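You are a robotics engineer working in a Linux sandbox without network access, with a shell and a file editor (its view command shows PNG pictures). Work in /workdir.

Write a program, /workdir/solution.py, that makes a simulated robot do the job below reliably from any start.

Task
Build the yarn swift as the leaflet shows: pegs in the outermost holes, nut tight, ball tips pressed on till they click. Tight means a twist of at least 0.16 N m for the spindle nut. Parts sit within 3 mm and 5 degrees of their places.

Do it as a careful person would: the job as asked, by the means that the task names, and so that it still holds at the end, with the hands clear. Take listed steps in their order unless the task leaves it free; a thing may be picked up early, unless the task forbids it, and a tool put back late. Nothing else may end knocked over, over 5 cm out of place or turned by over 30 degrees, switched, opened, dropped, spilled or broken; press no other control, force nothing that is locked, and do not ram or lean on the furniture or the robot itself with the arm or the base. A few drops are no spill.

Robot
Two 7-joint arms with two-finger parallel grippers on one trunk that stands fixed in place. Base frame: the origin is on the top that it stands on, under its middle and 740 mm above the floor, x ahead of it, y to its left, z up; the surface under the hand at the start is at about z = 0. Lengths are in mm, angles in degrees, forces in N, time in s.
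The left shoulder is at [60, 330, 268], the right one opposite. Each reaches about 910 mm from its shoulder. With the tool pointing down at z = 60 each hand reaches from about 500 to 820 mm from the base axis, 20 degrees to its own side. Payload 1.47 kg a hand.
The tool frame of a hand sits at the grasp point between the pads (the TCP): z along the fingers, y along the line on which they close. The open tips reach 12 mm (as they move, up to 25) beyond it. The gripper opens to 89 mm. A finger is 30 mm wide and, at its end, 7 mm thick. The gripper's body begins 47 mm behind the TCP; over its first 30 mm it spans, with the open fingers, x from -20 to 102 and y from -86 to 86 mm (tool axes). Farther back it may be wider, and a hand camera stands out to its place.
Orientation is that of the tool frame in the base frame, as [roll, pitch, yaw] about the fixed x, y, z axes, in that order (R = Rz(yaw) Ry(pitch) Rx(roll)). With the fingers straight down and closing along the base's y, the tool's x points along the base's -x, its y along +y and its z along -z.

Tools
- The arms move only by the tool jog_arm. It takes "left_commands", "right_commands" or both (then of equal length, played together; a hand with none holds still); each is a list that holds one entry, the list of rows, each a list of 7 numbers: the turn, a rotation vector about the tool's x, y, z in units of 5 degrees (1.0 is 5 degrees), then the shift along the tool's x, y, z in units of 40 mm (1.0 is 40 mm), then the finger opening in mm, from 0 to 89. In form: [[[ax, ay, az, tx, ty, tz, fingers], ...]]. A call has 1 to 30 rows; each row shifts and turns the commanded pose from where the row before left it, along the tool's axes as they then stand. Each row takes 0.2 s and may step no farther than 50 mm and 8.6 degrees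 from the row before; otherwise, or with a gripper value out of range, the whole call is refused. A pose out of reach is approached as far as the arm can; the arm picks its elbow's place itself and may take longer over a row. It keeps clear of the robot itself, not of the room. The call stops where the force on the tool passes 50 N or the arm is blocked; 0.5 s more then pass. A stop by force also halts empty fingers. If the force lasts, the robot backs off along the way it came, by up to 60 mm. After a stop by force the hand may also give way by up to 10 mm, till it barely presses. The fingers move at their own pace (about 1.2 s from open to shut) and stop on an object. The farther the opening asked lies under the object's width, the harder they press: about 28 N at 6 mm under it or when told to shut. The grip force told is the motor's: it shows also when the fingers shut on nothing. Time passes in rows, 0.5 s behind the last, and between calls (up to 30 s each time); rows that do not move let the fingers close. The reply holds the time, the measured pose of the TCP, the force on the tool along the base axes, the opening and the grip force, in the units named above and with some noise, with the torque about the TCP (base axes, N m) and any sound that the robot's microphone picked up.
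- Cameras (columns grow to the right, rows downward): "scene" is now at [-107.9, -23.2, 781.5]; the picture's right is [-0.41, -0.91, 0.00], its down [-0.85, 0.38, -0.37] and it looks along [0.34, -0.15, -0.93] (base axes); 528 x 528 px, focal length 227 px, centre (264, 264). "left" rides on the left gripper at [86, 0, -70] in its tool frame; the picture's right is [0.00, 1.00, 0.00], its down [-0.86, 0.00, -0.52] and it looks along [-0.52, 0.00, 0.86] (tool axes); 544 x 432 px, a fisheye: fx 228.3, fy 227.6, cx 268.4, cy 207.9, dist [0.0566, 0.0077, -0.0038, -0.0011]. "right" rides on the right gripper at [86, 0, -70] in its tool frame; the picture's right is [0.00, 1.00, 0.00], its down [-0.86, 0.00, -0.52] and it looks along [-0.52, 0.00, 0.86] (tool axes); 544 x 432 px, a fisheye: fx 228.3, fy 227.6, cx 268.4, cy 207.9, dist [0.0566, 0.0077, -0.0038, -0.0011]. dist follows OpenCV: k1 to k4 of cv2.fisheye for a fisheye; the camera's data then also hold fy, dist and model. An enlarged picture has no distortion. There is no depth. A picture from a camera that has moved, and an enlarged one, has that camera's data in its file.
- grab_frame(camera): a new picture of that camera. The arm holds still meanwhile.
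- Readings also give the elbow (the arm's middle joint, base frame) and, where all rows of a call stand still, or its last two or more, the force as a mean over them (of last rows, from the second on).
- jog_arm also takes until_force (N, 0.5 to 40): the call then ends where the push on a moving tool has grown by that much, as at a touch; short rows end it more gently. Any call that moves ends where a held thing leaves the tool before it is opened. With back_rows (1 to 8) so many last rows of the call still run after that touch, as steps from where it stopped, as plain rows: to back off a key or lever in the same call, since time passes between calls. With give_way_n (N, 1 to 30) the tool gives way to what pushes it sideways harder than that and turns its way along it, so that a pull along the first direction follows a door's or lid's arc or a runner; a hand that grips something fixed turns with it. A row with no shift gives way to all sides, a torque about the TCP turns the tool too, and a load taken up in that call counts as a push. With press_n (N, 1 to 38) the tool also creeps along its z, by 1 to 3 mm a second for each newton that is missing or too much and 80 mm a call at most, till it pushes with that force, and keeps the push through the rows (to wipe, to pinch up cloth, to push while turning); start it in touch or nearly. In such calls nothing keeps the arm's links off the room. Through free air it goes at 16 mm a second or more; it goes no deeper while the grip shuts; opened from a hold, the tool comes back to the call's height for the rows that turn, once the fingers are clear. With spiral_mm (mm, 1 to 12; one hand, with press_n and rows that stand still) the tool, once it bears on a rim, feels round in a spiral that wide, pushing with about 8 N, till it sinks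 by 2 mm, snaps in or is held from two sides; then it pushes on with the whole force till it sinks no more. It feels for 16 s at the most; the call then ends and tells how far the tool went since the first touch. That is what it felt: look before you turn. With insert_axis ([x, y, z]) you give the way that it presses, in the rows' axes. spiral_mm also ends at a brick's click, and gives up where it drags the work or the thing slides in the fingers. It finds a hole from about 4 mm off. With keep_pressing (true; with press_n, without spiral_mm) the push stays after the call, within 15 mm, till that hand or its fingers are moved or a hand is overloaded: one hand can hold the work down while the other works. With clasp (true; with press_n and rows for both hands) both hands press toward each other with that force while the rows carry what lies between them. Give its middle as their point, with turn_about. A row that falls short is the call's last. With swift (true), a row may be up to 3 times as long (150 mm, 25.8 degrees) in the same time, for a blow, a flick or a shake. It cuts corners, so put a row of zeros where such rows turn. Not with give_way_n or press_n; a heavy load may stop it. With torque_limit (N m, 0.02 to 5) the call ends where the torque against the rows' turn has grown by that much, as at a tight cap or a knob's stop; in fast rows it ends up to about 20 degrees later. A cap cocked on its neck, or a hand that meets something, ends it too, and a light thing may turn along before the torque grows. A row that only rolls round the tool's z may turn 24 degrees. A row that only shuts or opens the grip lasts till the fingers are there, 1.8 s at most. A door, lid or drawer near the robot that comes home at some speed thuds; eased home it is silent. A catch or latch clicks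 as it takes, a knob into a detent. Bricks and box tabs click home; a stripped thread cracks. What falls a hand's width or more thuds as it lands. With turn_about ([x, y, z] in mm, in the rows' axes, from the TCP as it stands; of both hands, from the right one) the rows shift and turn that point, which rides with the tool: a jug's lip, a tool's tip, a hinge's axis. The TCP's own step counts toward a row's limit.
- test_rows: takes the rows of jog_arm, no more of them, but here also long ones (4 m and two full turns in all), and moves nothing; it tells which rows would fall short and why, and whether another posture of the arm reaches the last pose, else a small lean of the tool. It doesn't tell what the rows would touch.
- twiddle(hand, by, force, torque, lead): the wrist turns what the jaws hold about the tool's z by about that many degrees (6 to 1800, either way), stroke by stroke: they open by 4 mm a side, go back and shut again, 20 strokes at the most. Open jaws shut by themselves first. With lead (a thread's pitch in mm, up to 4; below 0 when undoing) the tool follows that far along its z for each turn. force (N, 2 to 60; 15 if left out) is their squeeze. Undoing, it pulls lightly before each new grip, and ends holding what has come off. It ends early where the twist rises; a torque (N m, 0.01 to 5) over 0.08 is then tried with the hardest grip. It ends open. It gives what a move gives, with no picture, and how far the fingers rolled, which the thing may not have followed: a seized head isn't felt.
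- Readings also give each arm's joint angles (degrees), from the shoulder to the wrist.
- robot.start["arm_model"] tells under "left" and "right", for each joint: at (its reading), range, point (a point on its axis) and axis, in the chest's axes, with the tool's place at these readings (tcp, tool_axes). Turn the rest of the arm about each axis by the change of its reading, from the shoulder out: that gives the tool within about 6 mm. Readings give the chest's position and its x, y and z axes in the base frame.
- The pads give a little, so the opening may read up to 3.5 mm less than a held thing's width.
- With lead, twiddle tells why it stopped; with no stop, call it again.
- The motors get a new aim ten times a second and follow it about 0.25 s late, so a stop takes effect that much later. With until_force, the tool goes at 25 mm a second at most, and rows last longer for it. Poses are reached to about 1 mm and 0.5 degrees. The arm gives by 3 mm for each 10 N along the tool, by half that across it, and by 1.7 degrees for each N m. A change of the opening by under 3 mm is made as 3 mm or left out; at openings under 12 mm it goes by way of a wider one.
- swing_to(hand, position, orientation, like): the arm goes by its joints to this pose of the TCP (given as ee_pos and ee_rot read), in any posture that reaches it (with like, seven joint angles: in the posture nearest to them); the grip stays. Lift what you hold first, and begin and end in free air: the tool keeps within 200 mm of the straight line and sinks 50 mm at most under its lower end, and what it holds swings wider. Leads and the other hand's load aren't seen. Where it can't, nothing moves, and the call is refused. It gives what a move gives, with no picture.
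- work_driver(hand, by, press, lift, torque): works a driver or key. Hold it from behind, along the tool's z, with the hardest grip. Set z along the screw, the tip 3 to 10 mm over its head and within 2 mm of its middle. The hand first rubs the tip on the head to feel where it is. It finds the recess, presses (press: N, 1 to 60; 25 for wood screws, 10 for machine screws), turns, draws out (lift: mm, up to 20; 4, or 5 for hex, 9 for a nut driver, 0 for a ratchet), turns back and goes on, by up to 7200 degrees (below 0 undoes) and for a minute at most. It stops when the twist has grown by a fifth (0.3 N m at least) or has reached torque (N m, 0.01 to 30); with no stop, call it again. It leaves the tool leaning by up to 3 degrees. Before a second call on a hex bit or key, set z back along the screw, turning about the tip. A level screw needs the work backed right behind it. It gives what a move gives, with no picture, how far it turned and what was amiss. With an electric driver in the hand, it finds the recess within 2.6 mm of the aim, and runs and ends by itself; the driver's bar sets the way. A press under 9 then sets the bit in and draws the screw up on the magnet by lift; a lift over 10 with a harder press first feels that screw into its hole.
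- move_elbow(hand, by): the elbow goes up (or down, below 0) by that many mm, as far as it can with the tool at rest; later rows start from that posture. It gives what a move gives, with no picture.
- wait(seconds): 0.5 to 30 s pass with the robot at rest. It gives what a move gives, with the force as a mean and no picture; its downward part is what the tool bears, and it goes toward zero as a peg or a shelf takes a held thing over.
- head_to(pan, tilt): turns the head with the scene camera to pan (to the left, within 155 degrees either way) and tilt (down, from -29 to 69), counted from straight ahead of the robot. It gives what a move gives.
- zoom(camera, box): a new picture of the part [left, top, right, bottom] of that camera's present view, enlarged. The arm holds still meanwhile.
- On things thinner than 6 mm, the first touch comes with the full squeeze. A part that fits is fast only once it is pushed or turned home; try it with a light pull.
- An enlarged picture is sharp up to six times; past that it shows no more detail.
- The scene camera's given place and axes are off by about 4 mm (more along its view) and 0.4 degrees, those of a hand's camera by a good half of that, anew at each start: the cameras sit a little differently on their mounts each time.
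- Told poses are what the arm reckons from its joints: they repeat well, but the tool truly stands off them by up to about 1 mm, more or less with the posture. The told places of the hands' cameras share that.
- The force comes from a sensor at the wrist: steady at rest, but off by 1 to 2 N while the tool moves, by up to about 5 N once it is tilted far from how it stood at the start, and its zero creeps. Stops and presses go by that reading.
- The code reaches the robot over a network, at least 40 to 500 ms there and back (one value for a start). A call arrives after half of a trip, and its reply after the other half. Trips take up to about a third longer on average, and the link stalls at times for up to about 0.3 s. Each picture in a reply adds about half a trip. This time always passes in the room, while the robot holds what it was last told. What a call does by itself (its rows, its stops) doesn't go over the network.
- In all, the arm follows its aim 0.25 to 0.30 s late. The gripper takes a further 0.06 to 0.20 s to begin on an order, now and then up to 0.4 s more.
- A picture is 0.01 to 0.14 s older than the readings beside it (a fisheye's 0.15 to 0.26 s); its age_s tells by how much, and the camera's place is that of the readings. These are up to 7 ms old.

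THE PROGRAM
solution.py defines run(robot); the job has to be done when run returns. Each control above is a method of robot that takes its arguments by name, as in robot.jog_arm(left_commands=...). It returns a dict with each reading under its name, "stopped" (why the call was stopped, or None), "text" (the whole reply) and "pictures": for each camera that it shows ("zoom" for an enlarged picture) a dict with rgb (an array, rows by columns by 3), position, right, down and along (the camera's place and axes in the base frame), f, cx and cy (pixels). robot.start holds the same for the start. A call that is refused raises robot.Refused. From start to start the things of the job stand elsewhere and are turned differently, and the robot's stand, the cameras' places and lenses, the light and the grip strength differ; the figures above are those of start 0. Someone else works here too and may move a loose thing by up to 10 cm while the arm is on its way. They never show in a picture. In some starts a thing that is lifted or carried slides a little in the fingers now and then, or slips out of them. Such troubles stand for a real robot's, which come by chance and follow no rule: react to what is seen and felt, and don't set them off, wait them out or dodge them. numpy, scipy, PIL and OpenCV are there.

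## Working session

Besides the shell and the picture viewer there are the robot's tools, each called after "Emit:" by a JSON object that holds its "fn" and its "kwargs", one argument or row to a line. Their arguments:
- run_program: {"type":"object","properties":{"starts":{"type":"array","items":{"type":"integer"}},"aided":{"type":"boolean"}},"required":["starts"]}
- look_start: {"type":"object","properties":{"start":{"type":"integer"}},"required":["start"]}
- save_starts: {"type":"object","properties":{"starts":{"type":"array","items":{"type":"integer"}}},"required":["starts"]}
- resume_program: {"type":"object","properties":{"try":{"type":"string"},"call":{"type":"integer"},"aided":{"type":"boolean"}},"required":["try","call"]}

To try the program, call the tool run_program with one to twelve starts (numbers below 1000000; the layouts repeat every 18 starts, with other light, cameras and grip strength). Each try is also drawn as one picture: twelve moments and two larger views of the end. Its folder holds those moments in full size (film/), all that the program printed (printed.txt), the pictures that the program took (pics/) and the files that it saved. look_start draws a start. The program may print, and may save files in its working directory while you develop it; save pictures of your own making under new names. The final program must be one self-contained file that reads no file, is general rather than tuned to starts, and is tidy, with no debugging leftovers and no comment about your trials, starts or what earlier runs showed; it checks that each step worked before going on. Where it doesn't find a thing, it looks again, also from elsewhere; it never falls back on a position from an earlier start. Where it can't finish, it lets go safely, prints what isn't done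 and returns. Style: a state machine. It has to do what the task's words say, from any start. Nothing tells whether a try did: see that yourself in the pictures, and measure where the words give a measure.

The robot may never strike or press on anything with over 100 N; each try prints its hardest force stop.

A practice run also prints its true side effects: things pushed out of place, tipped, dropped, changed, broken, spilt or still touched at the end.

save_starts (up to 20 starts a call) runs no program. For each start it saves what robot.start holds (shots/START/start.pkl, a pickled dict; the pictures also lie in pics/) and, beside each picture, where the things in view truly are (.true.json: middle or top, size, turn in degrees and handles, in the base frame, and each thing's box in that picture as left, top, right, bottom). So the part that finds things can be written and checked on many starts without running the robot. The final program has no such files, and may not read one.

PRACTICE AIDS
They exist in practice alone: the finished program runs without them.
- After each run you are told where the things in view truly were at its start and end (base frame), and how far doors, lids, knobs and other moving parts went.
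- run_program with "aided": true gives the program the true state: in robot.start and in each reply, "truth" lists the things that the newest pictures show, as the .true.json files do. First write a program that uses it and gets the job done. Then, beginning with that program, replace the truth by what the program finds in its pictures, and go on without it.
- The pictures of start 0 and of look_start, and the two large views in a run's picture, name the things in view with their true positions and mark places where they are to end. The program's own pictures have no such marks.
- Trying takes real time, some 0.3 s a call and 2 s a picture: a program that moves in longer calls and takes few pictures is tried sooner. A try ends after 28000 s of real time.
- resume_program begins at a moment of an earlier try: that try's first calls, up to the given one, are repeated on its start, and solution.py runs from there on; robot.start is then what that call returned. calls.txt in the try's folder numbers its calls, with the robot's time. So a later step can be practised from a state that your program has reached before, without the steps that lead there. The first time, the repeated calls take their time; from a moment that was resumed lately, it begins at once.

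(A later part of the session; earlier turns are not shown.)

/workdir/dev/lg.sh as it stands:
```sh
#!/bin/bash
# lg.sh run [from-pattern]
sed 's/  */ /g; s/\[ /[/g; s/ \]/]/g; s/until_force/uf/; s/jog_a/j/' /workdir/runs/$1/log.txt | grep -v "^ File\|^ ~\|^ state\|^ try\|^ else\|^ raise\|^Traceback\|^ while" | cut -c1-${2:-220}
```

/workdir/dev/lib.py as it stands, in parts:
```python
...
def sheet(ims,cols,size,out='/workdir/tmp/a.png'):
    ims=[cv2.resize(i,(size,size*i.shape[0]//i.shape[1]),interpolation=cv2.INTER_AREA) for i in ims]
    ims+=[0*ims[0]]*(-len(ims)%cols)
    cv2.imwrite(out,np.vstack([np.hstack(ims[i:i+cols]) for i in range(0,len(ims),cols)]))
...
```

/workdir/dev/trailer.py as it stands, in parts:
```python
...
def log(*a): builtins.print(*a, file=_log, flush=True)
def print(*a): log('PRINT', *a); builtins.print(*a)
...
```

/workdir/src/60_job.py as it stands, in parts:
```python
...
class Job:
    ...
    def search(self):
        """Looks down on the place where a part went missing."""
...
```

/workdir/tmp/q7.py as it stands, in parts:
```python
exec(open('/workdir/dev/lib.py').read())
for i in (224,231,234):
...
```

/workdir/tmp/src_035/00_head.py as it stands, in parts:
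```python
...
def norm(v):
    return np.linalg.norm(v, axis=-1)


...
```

```bash
cd /workdir && cat > tmp/bs.py <<'E'
import re,glob,numpy as np
for f in sorted(glob.glob('runs/03[36]_*/log.txt')):
    L=open(f).read().split('STATE ')
    for i,b in enumerate(L):
        if b.startswith('push_in') and b.split('\n')[0].endswith('ball'):
            rows=[l for l in b.split('\n') if re.match(r'\s+\d+ \d+s jog',l)]
            def pos(l): return np.array(re.findall(r'\[([^\]]*)\]',l)[0].split(),float)
            k=[j for j,l in enumerate(rows) if re.search(r'jog_a \w 10 ',l)]
            if not k: continue
            a,z=pos(rows[k[0]-1]),pos(rows[-1]); P=re.findall(r'push F (\S+) h (\S+) \[(.*?)\]',b)
            m=re.search(r'measure_load sup (\S+) n \d+ at \[(.*?)\] d \[(.*?)\]',b)
            nxt=L[i+1]; first=re.findall(r'push F (\S+) h (\S+)',nxt)[:2]
            print(f[5:16],b.split()[2],'off',(z-a)[:2].round(1),'%.1f'%np.linalg.norm((z-a)[:2]),'last',P[-1],'h %.1f'%(float(m.group(2).split()[2])-177.5) if m else '',m and m.group(3).split()[2],first if nxt.startswith('press') else nxt[:8],'THUD' if 'thud' in nxt else '')
E
python3 tmp/bs.py
```

```text
033_start19 556 off [ 1.  -1.3] 1.6 last ('5.0', '6.4', '-0.1 -0.1')  None [('0.9', '8.1'), ('4.8', '6.2')] 
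033_start19 612 off [0.4 0.9] 1.0 last ('4.5', '4.1', '0.1 0.3')  None [('0.4', '8.2'), ('3.1', '5.2')] 
033_start19 660 off [ 1.1 -0.9] 1.4 last ('4.9', '5.4', '0.4 0.2')  None [('0.4', '9.1'), ('3.0', '6.5')] 
033_start19 715 off [0.3 0.8] 0.9 last ('4.6', '5.9', '0.1 0. ')  None [('0.6', '9.3'), ('3.0', '6.6')] 
033_start20 474 off [ 0.  -0.7] 0.7 last ('4.7', '6.8', '0.4 0.1')  None [('0.8', '7.8'), ('3.6', '6.4')] 
033_start20 521 off [0.  0.1] 0.1 last ('5.4', '6.4', '0.  0.1')  None [('0.0', '8.3'), ('0.0', '3.7')] THUD
033_start20 578 off [ 0.1 -0.1] 0.1 last ('5.6', '9.0', '-0.   0.6')  None recover  
033_start20 598 off [ 1.2 -0.2] 1.2 last ('5.7', '9.1', '-0.2  0.5')  None recover  
033_start20 638 off [-0.4  0.7] 0.8 last ('5.2', '9.0', '-0.1  0.5')  None recover  
033_start20 656 off [-0.2  0.9] 0.9 last ('4.7', '9.4', '-0.2  1. ')  None recover  
033_start20 689 off [ 0.4 -0.1] 0.4 last ('4.5', '8.4', '-0.3  1.2')  None [('-0.2', '7.8'), ('0.1', '3.0')] THUD
033_start22 499 off [-0.1  0.4] 0.4 last ('5.0', '6.8', '0.4 0.5')  None [('0.6', '9.6'), ('3.3', '6.4')] 
033_start22 551 off [ 0.6 -0.8] 1.0 last ('5.3', '5.9', ' 0.2 -0.7')  None [('0.6', '8.6'), ('3.4', '6.5')] 
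033_start22 598 off [-0.2  0.5] 0.5 last ('4.5', '7.4', ' 0.5 -0.2')  None [('1.7', '8.7'), ('4.2', '5.9')] 
033_start22 654 off [-0.3  0. ] 0.3 last ('5.1', '6.3', '-0.1  0.3')  None [('1.3', '9.4'), ('4.2', '6.7')] 
033_start23 507 off [ 0.7 -0.1] 0.7 last ('5.3', '5.5', '0.3 0.5')  None [('0.6', '9.3'), ('3.6', '6.4')] 
033_start23 558 off [-0.5 -0.1] 0.5 last ('5.1', '5.0', '0.2 0.9')  None [('0.5', '8.4'), ('2.7', '5.2')] 
033_start23 609 off [ 0.4 -0.8] 0.9 last ('4.5', '5.5', '0.  0.5')  None [('1.2', '9.0'), ('3.2', '6.3')] 
033_start23 658 off [-0.3  0.7] 0.8 last ('4.7', '6.7', '-0.5 -0.1')  None [('1.4', '9.7'), ('3.6', '6.6')] 
033_start28 504 off [0.7 0.2] 0.7 last ('4.7', '6.9', '0.1 0.3')  None [('0.5', '8.9'), ('2.7', '6.6')] 
033_start28 552 off [0.1 1. ] 1.0 last ('4.9', '5.6', '-0.  -0.5')  None [('0.6', '8.4'), ('3.8', '6.6')] 
033_start28 602 off [-0.8 -1. ] 1.3 last ('4.7', '3.4', '-0.3  0.1')  None [('0.5', '7.8'), ('2.6', '4.5')] 
033_start28 652 off [0.6 0. ] 0.6 last ('5.0', '6.5', '-0.1  0.2')  None [('0.5', '9.3'), ('2.8', '6.2')] 
033_start29 525 off [-0.1 -0.3] 0.3 last ('4.7', '6.7', ' 0.2 -0.6')  None [('0.4', '8.1'), ('4.2', '6.3')] 
033_start29 576 off [1.  0.1] 1.0 last ('5.0', '6.2', '0.2 0.2')  None [('0.4', '9.2'), ('3.2', '6.5')] 
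033_start29 624 off [0.3 0.3] 0.4 last ('4.5', '3.4', ' 0.2 -0.1')  None [('-0.2', '8.6'), ('1.5', '5.6')] 
033_start29 679 off [-0.7  0.4] 0.8 last ('4.6', '3.4', ' 0.1 -0.2')  None [('0.6', '8.1'), ('2.6', '5.2')] 
033_start35 634 off [ 1.  -0.5] 1.1 last ('5.7', '7.1', ' 0.  -0.1')  None [('1.4', '8.2'), ('4.4', '6.0')] 
033_start35 688 off [ 0.2 -0.1] 0.2 last ('4.7', '7.3', ' 0.1 -0.1')  None [('0.3', '10.0'), ('3.3', '7.4')] 
033_start35 743 off [0.3 0.2] 0.4 last ('4.5', '5.9', ' 0.4 -0. ')  None [('1.2', '9.6'), ('3.0', '6.0')] 
033_start35 802 off [-0.2 -0.4] 0.4 last ('4.9', '7.0', ' 0.1 -0.5')  None [('0.7', '9.7'), ('3.3', '7.0')] 
036_start36 490 off [-0.1  0.1] 0.1 last ('3.6', '5.5', ' 0.2 -0.1') h 5.7 -0.2 [('0.5', '8.6'), ('2.8', '5.9')] 
036_start36 540 off [ 1.  -0.4] 1.1 last ('4.9', '6.0', '-0.2 -0.5') h 6.3 0.4 [('0.3', '8.5'), ('2.5', '5.8')] 
036_start36 615 off [ 1.2 -0.4] 1.3 last ('5.0', '5.7', '0.5 0.4') h 6.3 0.2 [('1.1', '9.2'), ('3.4', '6.7')] 
036_start36 668 off [0.4 0.1] 0.4 last ('3.0', '6.0', '-0.2 -0.4') h 5.8 -0.1 [('1.1', '8.7'), ('3.3', '6.0')] 
036_start38 488 off [-0.2 -0.6] 0.6 last ('7.0', '5.4', '-0.1  0.1') h 5.6 -0.2 [('0.6', '8.6'), ('2.4', '5.8')] 
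036_start38 540 off [ 0.1 -0.1] 0.1 last ('7.3', '7.5', ' 0.5 -0.4') h 6.7 -0.1 [('1.0', '7.9'), ('4.6', '5.7')] 
036_start38 592 off [-0.3 -1.5] 1.5 last ('6.3', '6.0', ' 0.8 -0.5') h 6.5 0.6 [('-0.3', '8.0'), ('-0.7', '3.1')] THUD
036_start38 647 off [-0.3  0. ] 0.3 last ('3.2', '5.8', ' 0.5 -0.2') h 6.7 0.7 [('0.5', '9.2'), ('2.6', '6.1')] 
036_start38 797 off [ 0.2 -0.2] 0.3 last ('6.9', '6.6', '0.7 1.1') h 5.7 -0.6 [('1.9', '9.7'), ('4.2', '6.8')] 
036_start39 535 off [ 0.6 -0.3] 0.7 last ('5.0', '6.0', '0.8 0.3') h 5.9 0.9 [('0.5', '7.9'), ('3.5', '6.0')] 
036_start39 588 off [ 0.2 -0.2] 0.3 last ('6.6', '5.3', '-0.5 -0. ') h 5.2 -0.2 [('0.6', '8.0'), ('2.9', '5.4')] 
036_start39 644 off [0.6 1.5] 1.6 last ('3.3', '4.5', '-0.4 -0. ') h 5.7 1.1 [('0.8', '8.5'), ('2.6', '5.8')] 
036_start39 697 off [0.1 0.2] 0.2 last ('5.0', '4.8', '-0.5 -0.4') h 4.7 0.3 [('0.6', '8.3'), ('2.8', '5.4')] 
036_start42 551 off [1.5 0.6] 1.6 last ('6.7', '6.3', '0.2 0.3') h 6.7 0.4 [('0.2', '8.4'), ('2.5', '5.9')] 
036_start42 607 off [-0.2  0.1] 0.2 last ('5.3', '5.5', '0.5 0.4') h 6.0 0.4 [('0.8', '8.5'), ('2.9', '5.7')] 
036_start42 658 off [0.2 0.8] 0.8 last ('4.5', '5.9', '-0.  -0.1') h 6.1 0.7 [('1.5', '8.7'), ('4.4', '6.2')] 
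036_start42 708 off [0.8 0.6] 1.0 last ('3.5', '6.0', '0.2 0.4') h 5.7 0.1 [('0.3', '9.3'), ('2.6', '5.9')] 
036_start43 497 off [ 0.1 -0.4] 0.4 last ('7.2', '7.0', '0.6 0.2') h 7.2 1. [('1.5', '8.6'), ('5.1', '6.7')] 
036_start43 553 off [0.3 1. ] 1.0 last ('6.8', '5.9', '-0.1  0.4') h 5.5 -0.3 [('0.7', '8.5'), ('2.9', '5.5')] 
036_start43 639 off [ 0.6 -0.1] 0.6 last ('2.8', '5.4', '-0.5  0.4') h 5.7 0.1 [('0.3', '8.9'), ('3.0', '6.0')] 
036_start43 744 off [ 0.2 -0.8] 0.8 last ('5.0', '4.9', '-0.3 -0.9') h 4.9 0.1 [('1.0', '9.0'), ('3.6', '5.7')] 
036_start44 514 off [-0.5 -0.6] 0.8 last ('2.8', '5.1', '0.3 0.2') h 5.5 0.7 [('0.7', '8.7'), ('2.9', '6.3')] 
036_start44 560 off [1.2 0.1] 1.2 last ('7.5', '6.3', '-0.1 -0.1') h 7.6 1.1 [('1.4', '9.0'), ('4.9', '7.5')] 
036_start44 616 off [0.  0.9] 0.9 last ('6.0', '4.8', ' 0.3 -0.7') h 4.6 0. [('0.3', '8.8'), ('3.5', '5.9')] 
036_start44 670 off [-0.3 -0.5] 0.6 last ('4.6', '5.6', '-0.5 -0. ') h 5.1 -0.4 [('0.6', '8.3'), ('2.3', '5.4')] 
036_start49 568 off [ 1.  -0.7] 1.2 last ('4.9', '5.7', ' 0.8 -0.2') h 6.9 0.8 [('-0.1', '8.4'), ('0.1', '3.9')] THUD
036_start49 627 off [ 0.  -0.4] 0.4 last ('3.0', '5.8', '-0.6  0.3') h 7.8 2.2 [('0.7', '8.3'), ('3.4', '6.7')] 
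036_start49 671 off [-0.9 -0.2] 0.9 last ('4.5', '6.0', '0.1 0.1') h 4.2 -1.5 [('0.4', '8.4'), ('3.2', '6.0')] 
036_start49 724 off [ 0.  -0.5] 0.5 last ('6.8', '6.2', '-0.   0.4') h 5.9 -0.2 [('1.5', '9.5'), ('4.9', '6.7')] 
036_start49 873 off [-0.2  0.2] 0.3 last ('3.3', '5.6', '-0.3  0.5') h 6.0 0.8 [('1.3', '10.0'), ('4.1', '6.9')] 
036_start50 513 off [ 0.5 -0.1] 0.5 last ('3.0', '5.7', '-0.1  0.1') h 7.0 1.6 [('0.1', '8.0'), ('2.9', '6.0')] 
036_start50 557 off [0.9 0.7] 1.1 last ('5.5', '5.7', '-0.2 -0.5') h 6.4 0.6 [('0.8', '8.2'), ('3.2', '5.5')] 
036_start50 608 off [-0.6 -0.3] 0.7 last ('6.5', '5.4', '0.2 0.4') h 5.3 0.1 [('0.3', '8.1'), ('2.8', '5.8')] 
036_start50 664 off [-0.5  0.1] 0.5 last ('5.6', '4.8', '-0.2  0. ') h 4.9 0.1 [('1.0', '8.4'), ('3.3', '5.1')] 
036_start51 532 off [-0.5 -0.4] 0.6 last ('7.1', '5.8', ' 0.  -0.3') h 6.0 0.2 [('1.7', '8.6'), ('5.0', '6.4')] 
036_start51 586 off [-0.4 -1. ] 1.1 last ('7.6', '6.4', ' 0.4 -0.3') h 5.5 -1.3 [('0.3', '8.9'), ('2.7', '5.2')] 
036_start51 639 off [-0.5 -0.8] 0.9 last ('3.5', '5.9', ' 0.3 -0.3') h 6.3 0.5 [('0.9', '8.6'), ('3.1', '5.9')] 
036_start51 689 off [0.2 0.3] 0.4 last ('4.6', '5.9', '-0.4 -0.6') h 5.6 -0.4 [('1.1', '9.0'), ('3.6', '6.3')] 
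036_start53 677 off [-0.5  0.6] 0.8 last ('4.2', '5.7', ' 0.4 -0.1') h 5.4 -0.5 [('0.4', '7.7'), ('2.7', '5.1')] 
036_start53 727 off [ 0.3 -0.5] 0.6 last ('3.0', '5.7', '0.1 0. ') h 6.1 -0. [('0.7', '8.6'), ('3.2', '6.0')] 
036_start53 775 off [0.4 0.2] 0.4 last ('5.6', '5.7', ' 0.6 -0.2') h 6.4 0.7 [('1.4', '9.0'), ('4.3', '6.1')] 
036_start53 829 off [-1.   0.5] 1.1 last ('6.1', '5.6', '-0.4 -0.3') h 6.1 0.3 [('0.9', '8.7'), ('3.6', '6.0')] 
```

```bash
cd /workdir && cat > tmp/v.py <<'E'
exec(open('dev/lib.py').read())
import re
ims=[]
for run,calls in (('036_start38',(592,647,488,540)),('036_start49',(568,627,671,724))):
    L=open(f'runs/{run}/log.txt').read().split('STATE ')
    for c in calls:
        b=[b for b in L if b.startswith(f'push_in call {c} ')][0]
        n=int(re.search(r'fit (\d+) measure_load',b).group(1))
        im=cv2.imread(f'runs/{run}/fit_{n:03d}.jpg'); cv2.putText(im,f'{run[-2:]} c{c}',(4,60),0,.9,(0,255,255),2); ims.append(im)
sheet(ims,4,480)
E
python3 tmp/v.py
```

```text
(no output)
```

View /workdir/tmp/a.png

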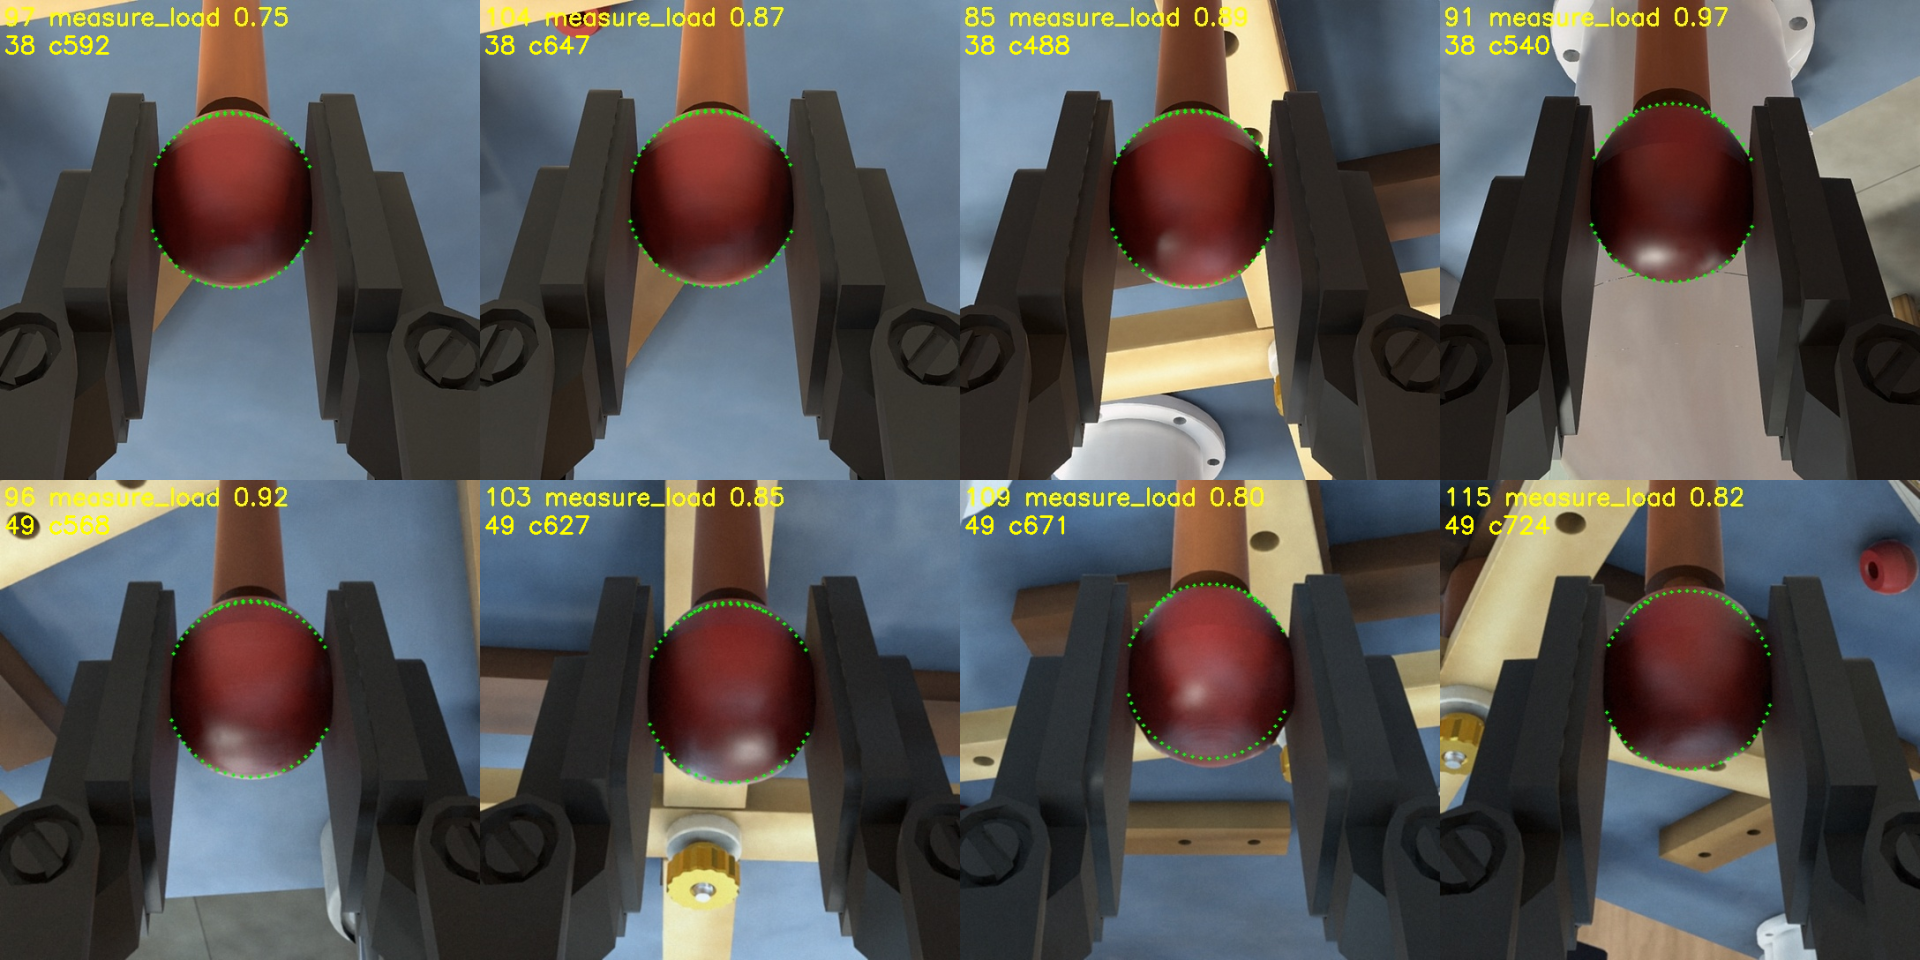

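```bash
cd /workdir && dev/lg.sh 036_start51 190 | grep -v fit_rest | awk '/STATE bring/{buf=""} {buf=buf"\n"$0} /TROUBLE the washer did/{print buf; print "-----"}' | head -90
```

```text
STATE bring call 107 built 3 washer
 108 219s swing r [272.4 -387.3 182.7] [-180. -0.2 27.4] F [0.4 -0.4 -0.6] T [6 6 1] w 30.8 27.9
 fit 25 measure_load sup 0.90 n 103 at [273.2 -387.1 160.9] d [0. 0.1 3.5] [0. 0. 0.]
 fit 26 measure_seat sup 0.88 n 42 at [272.9 -387.2 0.] d [0. 0.4 0.] [0. 0. 0.]
STATE thread_on call 110 built 3 washer
 111 222s j r 2 [271.9 -387.2 148.5] [-179.9 -0.2 27.4] F [0.4 -0.2 -0.6] T [4 8 1] w 30.8 28.1
 112 223s j r 2 [272.3 -387.7 140.6] [-179.9 -0.2 27.4] F [0.1 -0.3 -0.6] T [3 3 1] w 30.8 27.7
 113 226s j r 10 {'uf': 8} [271.9 -387.5 129.9] [-179.9 -0.2 27.4] F [0.3 -0.3 -0.5] T [5 6 0] w 30.8 27.8
 114 231s j r 17 {'uf': 6} [271.9 -387.3 89.6] [-179.9 -0.2 27.4] F [0.1 -0.3 -0.3] T [5 2 0] w 30.8 27.7
 115 233s j r 9 {'uf': 4} [272.6 -387.5 86.5] [-179.9 -0.2 27.4] F [0. -0.2 0.] T [4 3 0] w 30.8 27.9 stopped in row 6 (righ
 116 235s j r 6 {'uf': 4} [272.7 -387.5 86.5] [-179.9 -0.2 27.4] F [0. -0.2 0.1] T [3 7 0] w 30.8 28.1 stopped in row 4 (righ
 117 236s j r 6 {'uf': 4} [272.5 -387.4 86.5] [-180. -0.2 27.4] F [0.1 -0.3 0.1] T [3 2 0] w 30.8 27.9 stopped in row 3 (righ
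 118 238s j r 6 {'uf': 4} [272.7 -387.4 86.5] [-179.9 -0.2 27.4] F [-0.1 -0.2 0.1] T [5 4 0] w 30.8 27.8 stopped in row 3 (righ
TROUBLE the washer did not go down to its place
-----

STATE bring call 119 built 3 washer
 120 244s swing r [273. -387.1 183.3] [-179.9 -0.2 27.4] F [0. -0.2 -0.7] T [3 1 0] w 30.8 28.2
 fit 27 measure_load sup 0.93 n 103 at [273.7 -386.8 161.5] d [0. -0. -0.1] [0. 0. 0.]
 fit 28 measure_seat sup 0.87 n 42 at [272.9 -387.1 0.] d [-0.2 0. 0.] [0. 0. 0.]
STATE thread_on call 122 built 3 washer
 123 246s j r 2 [272.5 -387.5 148.7] [-179.9 -0.2 27.3] F [0.1 -0.1 -0.4] T [1 3 1] w 30.8 28.2
 124 248s j r 2 [272.4 -387.2 141.] [-179.9 -0.2 27.4] F [0.1 -0.1 -0.3] T [1 4 1] w 30.8 28.0
 125 251s j r 11 {'uf': 8} [272.6 -387. 131.3] [-179.9 -0.2 27.4] F [0.5 -0.3 -0.2] T [5 9 1] w 30.8 28.2
 126 256s j r 17 {'uf': 6} [272.4 -387. 88.7] [-179.9 -0.2 27.4] F [0.2 -0.2 -0.3] T [3 4 0] w 30.8 27.7
 127 257s j r 8 {'uf': 4} [272.4 -387.2 86.6] [-179.9 -0.2 27.3] F [0.1 -0.4 0.1] T [4 6 0] w 30.8 28.1 stopped in row 4 (righ
 128 259s j r 6 {'uf': 4} [272.6 -387.4 86.5] [-179.9 -0.2 27.4] F [0. -0.5 0.3] T [5 10 1] w 30.8 27.7 stopped in row 3 (righ
 129 261s j r 6 {'uf': 4} [272.6 -387.4 86.5] [-179.9 -0.2 27.4] F [-0.2 -0.4 0.3] T [5 5 1] w 30.8 27.8 stopped in row 4 (righ
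 130 262s j r 6 {'uf': 4} [272.6 -387.3 86.5] [-179.9 -0.2 27.4] F [-0.2 -0.2 0.1] T [4 7 0] w 30.8 27.3 stopped in row 3 (righ
TROUBLE the washer did not go down to its place
-----
```

```bash
cd /workdir && dev/lg.sh 036_start49 190 | grep -v fit_rest | grep -B14 -A22 "TROUBLE the place for the peg"; echo ======; dev/lg.sh 036_start42 190 | grep -v fit_rest | grep -B16 -A6 "^TROUBLE" | head -110
```

```text
STATE pick call 325 built 8 peg
 326 695s j l 1 [293.1 -45.8 136.2] [-179.8 -0.1 -21.8] F [-0.3 0.3 -0.5] T [-3 -1 1] w 28.4 0.0
 327 697s j l 6 {'uf': 8} [293.3 -46.3 102.1] [-179.9 -0.2 -21.8] F [-0.1 0.1 0.1] T [-2 -1 1] w 28.4 0.1
 328 698s j l 1 [293.5 -46.3 104.7] [-179.9 -0.2 -21.8] F [0. 0.1 0.1] T [-3 1 1] w 28.4 0.0
 329 699s j l 2 [293.5 -46.1 96.2] [-179.9 -0.2 -21.8] F [-0.2 0.1 -0.1] T [-2 -1 1] w 28.4 0.1
 330 700s j l 3 [293.5 -46.3 92.2] [-179.9 -0.2 -21.8] F [-0.1 0.1 0.1] T [-2 0 1] w 28.4 0.0
 331 702s j l 2 [293.4 -46.3 92.2] [-179.9 -0.2 -21.8] F [-0.2 0. 0.] T [-1 -2 1] w 14.0 27.9
 fit 62 measure_load sup 0.73 n 166 at [293.3 -46.1 22.] d [-0.3 0. 0.] [0. 0. 0.]
 333 704s j l 6 [293.2 -46.3 116.7] [-179.9 -0.3 -21.8] F [-0.1 0. -0.1] T [-1 0 0] w 14.0 27.6
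 334 706s j l 4 [293. -45.9 162.2] [-179.9 -0.2 -21.8] F [0. 0.1 -0.2] T [-2 1 0] w 14.0 27.9
STATE bring call 334 built 8 peg
 335 708s swing l [349.3 60.3 218.1] [-179.8 0.1 -19.5] F [-0.2 0.1 0.] T [-3 -2 1] w 14.0 28.1
 fit 63 measure_load sup 0.85 n 170 at [348.9 60.3 148.6] d [0.2 -0.4 0.7] [-0. -0.2 -0.]
 fit 64 measure_seat sup 0.42 n 104 at [339.5 58.2 88.] d [-2. -10.3 0.] [0. 0. -4.7]
TROUBLE the place for the peg is not where it was
PRINT the place for the peg is not where it was
STATE recover call 337 built 8 peg
 338 711s j l 1 [349.3 60.4 218.1] [-179.8 0.1 -19.5] F [-0.3 0.1 -0.1] T [-3 -4 0] w 14.0 27.5
STATE measure_cross call 338 built 8 peg
 339 713s swing l [263.2 241.3 239.9] [-179.8 0. 25.6] F [-0.2 0. -0.1] T [-2 -1 1] w 14.0 27.4
 fit 65 measure_cross sup 0.21 n 339 at [263.3 241.3 70.] d [-0.1 0. 0.] [0. 0. -0.3]
STATE bring call 340 built 8 peg
 341 715s swing l [344.8 58.4 217.7] [-179.8 0. -20.9] F [-0.2 0.4 0.] T [-7 -1 0] w 14.0 28.1
 fit 66 measure_load sup 0.88 n 168 at [344.8 58.4 148.3] d [0.2 0.1 0.1] [0. -0.2 0.]
 fit 67 measure_seat sup 0.92 n 101 at [333.4 59.3 88.] d [-5.3 -10.1 0.] [0. 0. -3.3]
 fit 68 measure_seat sup 0.96 n 25 at [333.4 59.3 88.] d [-0. -0. 0.] [0. 0. 0.]
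STATE push_in call 343 built 8 peg
 344 717s j l 2 [333.5 59.5 184.] [179.9 0.5 -20.8] F [-0.3 -0.1 0.2] T [0 -3 1] w 14.0 27.7
 345 718s j l 2 [334.1 59.3 176.2] [179.9 0.5 -20.8] F [-0.2 0.1 0.] T [-2 -2 1] w 14.0 27.8
 346 721s j l 7 [334.1 59.4 170.3] [179.9 0.5 -20.8] F [-0.1 0. 0.3] T [-5 -2 0] w 14.0 27.7
 347 723s j l 10 [336.7 52.6 156.1] [-176.9 3.4 -20.8] F [-0.4 0.6 0.7] T [2 0 1] w 14.0 27.7
 push F 0.4 h 15.3 [-0.3 1.] 
 348 724s j l 2 [337.4 51.8 152.1] [-176.5 3.9 -20.8] F [-0.5 0.7 2.4] T [6 2 0] w 14.0 27.5
 push F 2.1 h 12.0 [0.4 0.1] 
 349 726s j l 2 [337.5 52. 149.8] [-176.5 3.9 -20.8] F [-0.3 0.8 3.2] T [6 5 1] w 14.0 28.3
 push F 2.9 h 10.0 [0.5 0.3] 
 350 727s j l 2 [337.2 51.4 147.4] [-176.1 4.2 -20.8] F [-0.2 0.7 3.9] T [2 5 1] w 14.0 27.8
======
 40 84s swing r [350.3 145.9 96.] [180. -0.1 12.5] F [0. 0. 0.5] T [0 0 0] w 70.0 0.1
 41 85s j r 2 [350.5 145.6 96.1] [180. -0.1 12.5] F [0. 0. 0.6] T [0 0 0] w 54.0 0.1
 fit 11 fitted sup 0.38 n 300 at [290.3 131.2 0.7] d [6.7 -0.6 0.7] [0. 0. -0.]
 shows 0.02
 fit 12 fitted sup 0.99 n 163 at [285.7 130.2 0.7] d [2. -0.6 0.7] [0. 0. -0.]
 shows 1.00
STATE pick call 42 built 1 foot
 43 87s j r 1 [353.1 145. 72.] [180. -0.1 12.5] F [0. 0.5 0.6] T [-7 0 0] w 54.0 0.1
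 44 89s j r 6 {'uf': 8} [352.1 144.9 36.4] [180. -0.1 12.5] F [0. 0.1 0.6] T [0 0 1] w 54.0 0.1
 45 90s j r 1 [352.2 144.7 38.5] [180. -0.1 12.5] F [0. 0.2 0.5] T [-2 0 0] w 54.0 0.1
 46 91s j r 2 [351.8 144.7 30.9] [180. -0.1 12.5] F [0. 0.1 0.6] T [-1 0 0] w 54.0 0.1
 47 93s j r 3 [351.9 144.8 26.] [180. -0.1 12.5] F [0. 0. 0.4] T [-1 1 0] w 54.0 0.0
 48 95s j r 2 [352. 144.8 26.2] [180. -0.2 12.5] F [-0.3 -0.4 1.2] T [-2 9 9] w 40.0 27.3
 fit 13 measure_load sup 0.89 n 95 at [285.8 130.2 -0.2] d [-0. 0. 0.] [0. 0. 0.]
 fit 14 measure_load sup 1.00 n 25 at [285.6 130.2 -0.2] d [-0.1 0.1 -0.] [0. 0. 0.]
 51 98s j r 6 [352.3 145.1 50.5] [180. -0.1 12.5] F [0. 0.1 0.4] T [-2 0 0] w 28.8 1.2 stopped in row 6 (right hand): the held thing left the tool; the commanded pose is now the measured one
TROUBLE the right hand was stopped: stopped in row 6 (right hand): the held thing left the tool; the commanded pose is now the measured one
PRINT the right hand was stopped: stopped in row 6 (right hand): the held thing left the tool; the commanded pose is now the measured one
STATE recover call 51 built 1 foot
 52 100s j r 2 [352.4 145.1 50.5] [-179.9 -0.1 12.5] F [0. 0. 0.4] T [-1 0 0] w 54.0 0.1
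 53 102s j r 8 [352.2 145.2 96.] [-179.9 -0.1 12.5] F [0.1 0.1 0.2] T [-1 1 0] w 54.0 0.1
STATE search call 53 built 1 
 54 104s swing r [351.9 145.1 186.2] [-179.9 -0.2 12.5] F [0. -0.1 0.5] T [1 1 0] w 54.0 0.0
--
STATE pick call 66 built 1 foot
 67 130s j r 1 [351.8 145. 72.5] [-180. 0. 11.5] F [0.1 0.1 0.1] T [-1 1 0] w 54.0 0.1
 68 133s j r 6 {'uf': 8} [351.7 144.9 36.9] [-180. 0. 11.6] F [-0.2 0. 0.4] T [1 -3 0] w 54.0 0.1
 69 134s j r 1 [351.6 145.1 39.] [-180. 0. 11.6] F [-0.2 0.2 0.7] T [-3 -3 0] w 54.0 0.1
 70 135s j r 2 [351.6 144.8 30.6] [179.9 0. 11.6] F [-0.1 0.1 0.6] T [-2 -1 0] w 54.0 0.0
 71 136s j r 3 [351.7 145.1 26.3] [-180. 0. 11.6] F [-0.2 0.2 0.8] T [-3 -3 0] w 54.0 0.1
 72 138s j r 2 [351.8 145.2 26.4] [-180. -0.1 11.6] F [0.3 0.2 0.8] T [6 -22 2] w 40.0 27.1
 fit 17 measure_load sup 0.89 n 95 at [285.5 131.7 -0.1] d [0.2 0.1 0.] [0. 0. 0.]
 fit 18 measure_load sup 0.92 n 25 at [285.9 132.1 -0.1] d [0.5 0.2 -0.] [0. 0. 0.]
 75 141s j r 6 [351.9 144.9 50.5] [-180. -0.2 11.6] F [-0.3 -0.3 -1.1] T [7 -15 0] w 40.0 27.1
 76 142s j r 4 [352.1 144.8 96.7] [-180. -0.2 11.6] F [0. -0.1 -1.3] T [3 -11 0] w 40.0 27.6
STATE bring call 76 built 1 foot
 77 145s swing r [358.4 -167.3 200.] [179.7 -0.4 -12.1] F [0.1 0. -0.8] T [-2 -8 0] w 40.0 27.2
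 78 148s swing r [324.4 -333.1 171.8] [-180. 0.1 -35.6] F [-0.2 0.1 -1.1] T [-7 -11 0] w 40.0 27.2
 fit 19 measure_load sup 0.39 n 85 at [269.6 -293.8 151.1] d [-0.2 -0.3 5.6] [0. 0.9 0.]
 fit 20 measure_load sup 0.19 n 25 at [269.9 -294. 151.1] d [0.3 -0. 0.] [0. 0. 0.]
TROUBLE the foot is not in the fingers as it was taken
PRINT the foot is not in the fingers as it was taken
STATE recover call 80 built 1 foot
 81 150s j r 1 [324. -333.9 171.9] [-180. 0.1 -35.6] F [-0.2 0.3 -1.1] T [-9 -11 0] w 40.0 27.2
STATE bring call 81 built 1 foot
 82 151s swing r [357.6 -165.7 200.5] [-179.9 0.3 -12.] F [-0.3 -0.2 -1.3] T [1 -15 0] w 40.0 27.2
 83 154s swing r [352.9 145. 172.2] [180. 0.2 11.6] F [-0.2 0. -0.9] T [2 -14 0] w 40.0 27.0
--
 84 157s j r 5 [351.5 144.8 49.9] [-180. 0. 11.6] F [0.1 0.2 -1.1] T [0 -9 0] w 40.0 27.8
 85 158s j r 5 {'uf': 5} [351.3 144.1 32.1] [-180. 0. 11.6] F [0. 0.1 -0.9] T [0 -11 0] w 40.0 27.9
 86 161s j r 10 {'uf': 3.0} [351.6 144.8 26.5] [-180. -0.1 11.6] F [-0.1 -0.1 0.5] T [5 -15 -1] w 40.0 27.6 stopped in row 10 (rig
 87 163s j r 2 [351.6 144.6 26.4] [-180. -0.1 11.6] F [0. 0.4 0.8] T [-7 0 -1] w 52.4 0.1
 88 166s j r 10 [351. 144.4 172.] [-179.9 -0.1 11.6] F [-0.1 -0.1 0.6] T [1 -2 0] w 52.4 0.0
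STATE choose call 88 built 1 foot
STATE approach call 88 built 1 foot
 89 167s swing r [351.8 145.4 95.8] [-180. -0.1 11.6] F [-0.2 0.3 0.6] T [-4 -2 0] w 52.4 0.1
 90 168s j r 2 [351.7 145.4 95.9] [-180. -0.1 11.6] F [0. 0.4 0.6] T [-6 0 0] w 52.4 0.0
 fit 21 fitted sup 0.38 n 298 at [285. 131.1 0.7] d [-0.3 -0.3 0.7] [0. 0. 0.]
 shows 0.01
 fit 22 fitted sup 0.99 n 165 at [285.4 131.2 0.6] d [0.1 -0.3 0.6] [0. 0. 0.]
 shows 1.00
STATE pick call 91 built 1 foot
 92 170s j r 1 [352.5 145.5 72.] [-180. -0.1 11.5] F [0.3 -0.1 0.9] T [1 3 0] w 52.4 0.0
 93 172s j r 6 {'uf': 8} [351.8 145.5 44.5] [179.8 0. 11.6] F [-0.9 -0.5 2.1] T [-6 3 -3] w 52.4 0.9 stopped in row 6 (righ
TROUBLE the right hand was stopped: stopped in row 6 (right hand): the force on the tool changed by as much as was asked; the commanded pose now lies on the row's line, as far along as the t
PRINT the right hand was stopped: stopped in row 6 (right hand): the force on the tool changed by as much as was asked; the commanded pose now lies on the row's line, as far along as the too
STATE recover call 93 built 1 foot
 94 175s j r 9 [351.9 145.1 96.6] [180. -0.1 11.6] F [0. 0.2 0.2] T [-3 0 -1] w 52.4 0.1
STATE search call 94 built 1 
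 95 176s swing r [351.6 144.6 172.4] [-179.9 -0.2 11.6] F [0. 0.4 1.1] T [-6 0 0] w 52.4 0.0
 96 179s swing r [517.3 -336.8 398.7] [179.4 -0.3 -24.5] F [0.2 0.3 0.4] T [-5 3 0] w 52.4 0.2
```

```bash
cd /workdir && for d in runs/036_*; do echo "== $d"; dev/lg.sh $(basename $d) 170 | sed -n '/STATE measure_cross/,/STATE approach/p' | grep "fit\|STATE square" ; dev/lg.sh $(basename $d) 170 | grep -A4 "STATE bring call .* built \(8\|9\|10\|11\) peg" | grep "measure_seat" | sed 's/.* d / d /' | tr '\n' ' '; echo; done
```

```text
== runs/036_start36
 fit 54 measure_cross sup 0.41 n 274 at [292.1 -231. 70.] d [-0.4 0.8 0.] [0. 0. -0.]
STATE square_cross call 244 built 8 nut
 d [-0.9 -1.8 0.] [0. 0. -0.3]  d [-0.1 0.1 0.] [0. 0. 0.]  d [2.6 0.2 0.] [0. 0. 0.2]  d [-0.3 1.8 0.] [0. 0. 0.8]  d [0.9 -0. 0.] [0. 0. -0.]  d [0.1 -0.1 0.] [0. 0. 0.] 
== runs/036_start38
 fit 52 measure_cross sup 0.59 n 288 at [300.5 -265.7 70.] d [-0.8 -0.1 0.] [0. 0. -0.2]
STATE square_cross call 237 built 8 nut
 d [0. -3.5 0.] [0. 0. -0.5]  d [0.1 0. 0.] [0. 0. 0.]  d [2.2 0.8 0.] [0. 0. 0.4]  d [-0. 0.1 0.] [0. 0. 0.]  d [0.1 -3.4 0.] [0. 0. -0.9]  d [0.5 2. 0.] [0. 0. 0.8] 
== runs/036_start39
 fit 62 measure_cross sup 0.44 n 300 at [297.3 362.5 70.] d [0.3 -0.5 0.] [0. 0. -0.1]
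STATE square_cross call 275 built 8 nut
 d [-0.5 -4.3 0.] [0. 0. -1.5]  d [1.8 -0.8 0.] [0. 0. -0.1]  d [0.6 1.7 0.] [0. 0. -0.1]  d [0. -0. 0.] [0. 0. 0.] 
== runs/036_start42
 fit 66 measure_cross sup 0.57 n 286 at [269.2 -290.8 70.] d [-1.4 2.1 0.] [0. 0. -0.5]
STATE square_cross call 308 built 8 nut
 d [2.5 1.2 0.] [0. 0. -0.]  d [-0.8 -2.1 0.] [0. 0. -0.2]  d [-0.1 0. 0.] [0. 0. 0.]  d [-1. -0.7 0.] [0. 0. -1.]  d [0.2 0. 0.] [0. 0. 0.]  d [1.8 -6.2 0.] [0. 0. -0.8] 
== runs/036_start43
 fit 82 measure_cross sup 0.50 n 305 at [279.7 -284.7 70.] d [0.8 -0.4 0.] [0. 0. 0.3]
STATE square_cross call 249 built 8 nut
 d [-0.4 2.5 0.] [0. 0. 0.1]  d [0. 0.1 0.] [0. 0. 0.]  d [2. 2.2 0.] [0. 0. 0.7]  d [0.4 0.6 0.] [0. 0. -0.6]  d [-0.8 0.1 0.] [0. 0. 0.] 
== runs/036_start44
 fit 55 measure_cross sup 0.49 n 309 at [291.4 329.5 70.] d [-0.2 0.7 0.] [0. 0. -0.5]
STATE square_cross call 253 built 8 nut
 d [0.9 -4.4 0.] [0. 0. -1.]  d [0.7 2. 0.] [0. 0. 0.3]  d [-0. -0.1 0.] [0. 0. 0.]  d [0.7 1.6 0.] [0. 0. -0.2]  d [-0. 0. 0.] [0. 0. 0.] 
== runs/036_start45

== runs/036_start48

== runs/036_start49
 fit 60 measure_cross sup 0.41 n 286 at [262.9 244.6 70.] d [0.6 3.3 0.] [0. 0. -1.2]
STATE square_cross call 314 built 8 nut
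 fit 65 measure_cross sup 0.21 n 339 at [263.3 241.3 70.] d [-0.1 0. 0.] [0. 0. -0.3]
 fit 66 measure_load sup 0.88 n 168 at [344.8 58.4 148.3] d [0.2 0.1 0.1] [0. -0.2 0.]
 fit 67 measure_seat sup 0.92 n 101 at [333.4 59.3 88.] d [-5.3 -10.1 0.] [0. 0. -3.3]
 fit 68 measure_seat sup 0.96 n 25 at [333.4 59.3 88.] d [-0. -0. 0.] [0. 0. 0.]
 fit 69 measure_load sup 0.91 n 168 at [334. 59.6 89.5] d [0. 0.2 -0.2] [-0. -0. 0.]
 fit 70 check sup 0.95 n 68 at [332.4 62.6 88.] d [-2.1 2.7 0.] [0. 0. 0.]
 d [-2. -10.3 0.] [0. 0. -4.7]  d [-5.3 -10.1 0.] [0. 0. -3.3]  d [-0. -0. 0.] [0. 0. 0.]  d [1. 7. 0.] [0. 0. 0.7]  d [1. -7.6 0.] [0. 0. -1.3]  d [-0. -0.1 0.] [0. 0. 0.] 
== runs/036_start50
 fit 54 measure_cross sup 0.41 n 294 at [301.2 296.1 70.] d [-1.4 0.1 0.] [0. 0. 0.1]
STATE square_cross call 251 built 8 nut
 d [0.2 -3.4 0.] [0. 0. -1.5]  d [1.4 -2.8 0.] [0. 0. -0.9]  d [0. -0. 0.] [0. 0. 0.]  d [-2.2 4.7 0.] [0. 0. 0.8]  d [1.9 -1.8 0.] [0. 0. -0.6] 
== runs/036_start51
 fit 60 measure_cross sup 0.46 n 304 at [272.7 -386.2 70.] d [-0. 1.1 0.] [0. 0. -0.4]
STATE square_cross call 284 built 8 nut
 d [-1.1 0.2 0.] [0. 0. -0.2]  d [0.1 -0. 0.] [0. 0. 0.]  d [2.1 0.7 0.] [0. 0. 0.1]  d [0. -0.4 0.] [0. 0. -0.1]  d [0.9 -2.7 0.] [0. 0. -1.1]  d [0. 0. 0.] [0. 0. 0.] 
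== runs/036_start53
 fit 370 measure_cross sup 0.43 n 291 at [301.4 206.8 70.] d [0.8 0.1 0.] [0. 0. 0.1]
STATE square_cross call 432 built 8 nut
 d [-0.5 0.5 0.] [0. 0. -0.5]  d [2.1 -3. 0.] [0. 0. -0.7]  d [2.1 3.8 0.] [0. 0. 0.8]  d [-0. 1.1 0.] [0. 0. 0.4]  d [-0. 0. 0.] [0. 0. 0.] 
```

```bash
cd /workdir && cat > tmp/v.py <<'E'
exec(open('dev/lib.py').read())
sheet([cv2.imread(f'runs/036_start{s}/fit_{n:03d}.jpg') for s,n in ((49,60),(49,65),(49,64),(42,66),(38,52),(50,54))],3,620)
E
python3 tmp/v.py; dev/lg.sh 036_start49 170 | sed -n '/STATE measure_cross call 31/,/STATE approach/p'
```

```text
STATE measure_cross call 311 built 8 nut
 312 664s j l 2 [262.9 241.2 164.4] [-179.9 0. -73.] F [-0.3 0.2 0.] T [-3 -3 0] w 70.4 0.2
 313 667s swing l [263.3 241.9 199.9] [179.9 0. 24.] F [0. -0.1 0.3] T [1 0 0] w 70.4 0.1
 fit 60 measure_cross sup 0.41 n 286 at [262.9 244.6 70.] d [0.6 3.3 0.] [0. 0. -1.2]
STATE square_cross call 314 built 8 nut
 315 672s swing l [358.1 274.2 167.] [-180. -0.2 -160.8] F [-0.2 0.2 0.2] T [-4 -2 1] w 70.4 0.1
 316 674s j l 2 [358.1 274.2 166.9] [-180. -0.2 -160.8] F [-0.2 0.2 0.4] T [-4 -2 1] w 48.4 0.1
 317 677s j l 12 {'uf': 5} [358.2 274.3 97.6] [179.9 -0.1 -160.8] F [-0.1 0.1 0.2] T [-2 0 1] w 48.4 0.1
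 318 679s j l 2 [358. 274.4 97.5] [179.9 -0.2 -160.8] F [-0.1 -0.1 0.2] T [0 0 1] w 36.4 0.1
 319 681s j l 7 [353.2 284.1 97.3] [180. -0.1 -154.8] F [0. -0.1 0.2] T [-1 1 0] w 36.4 0.6
 320 682s j l 2 [353.5 284.2 97.2] [180. -0.1 -154.3] F [-0.1 0.1 0.3] T [-3 0 0] w 48.4 0.1
 321 686s j l 12 [353.2 284.5 167.1] [-179.9 -0.1 -154.3] F [-0.5 -0.1 0.] T [2 -5 0] w 48.4 0.1
STATE choose call 321 built 8 nut
STATE approach call 321 built 8 peg
```

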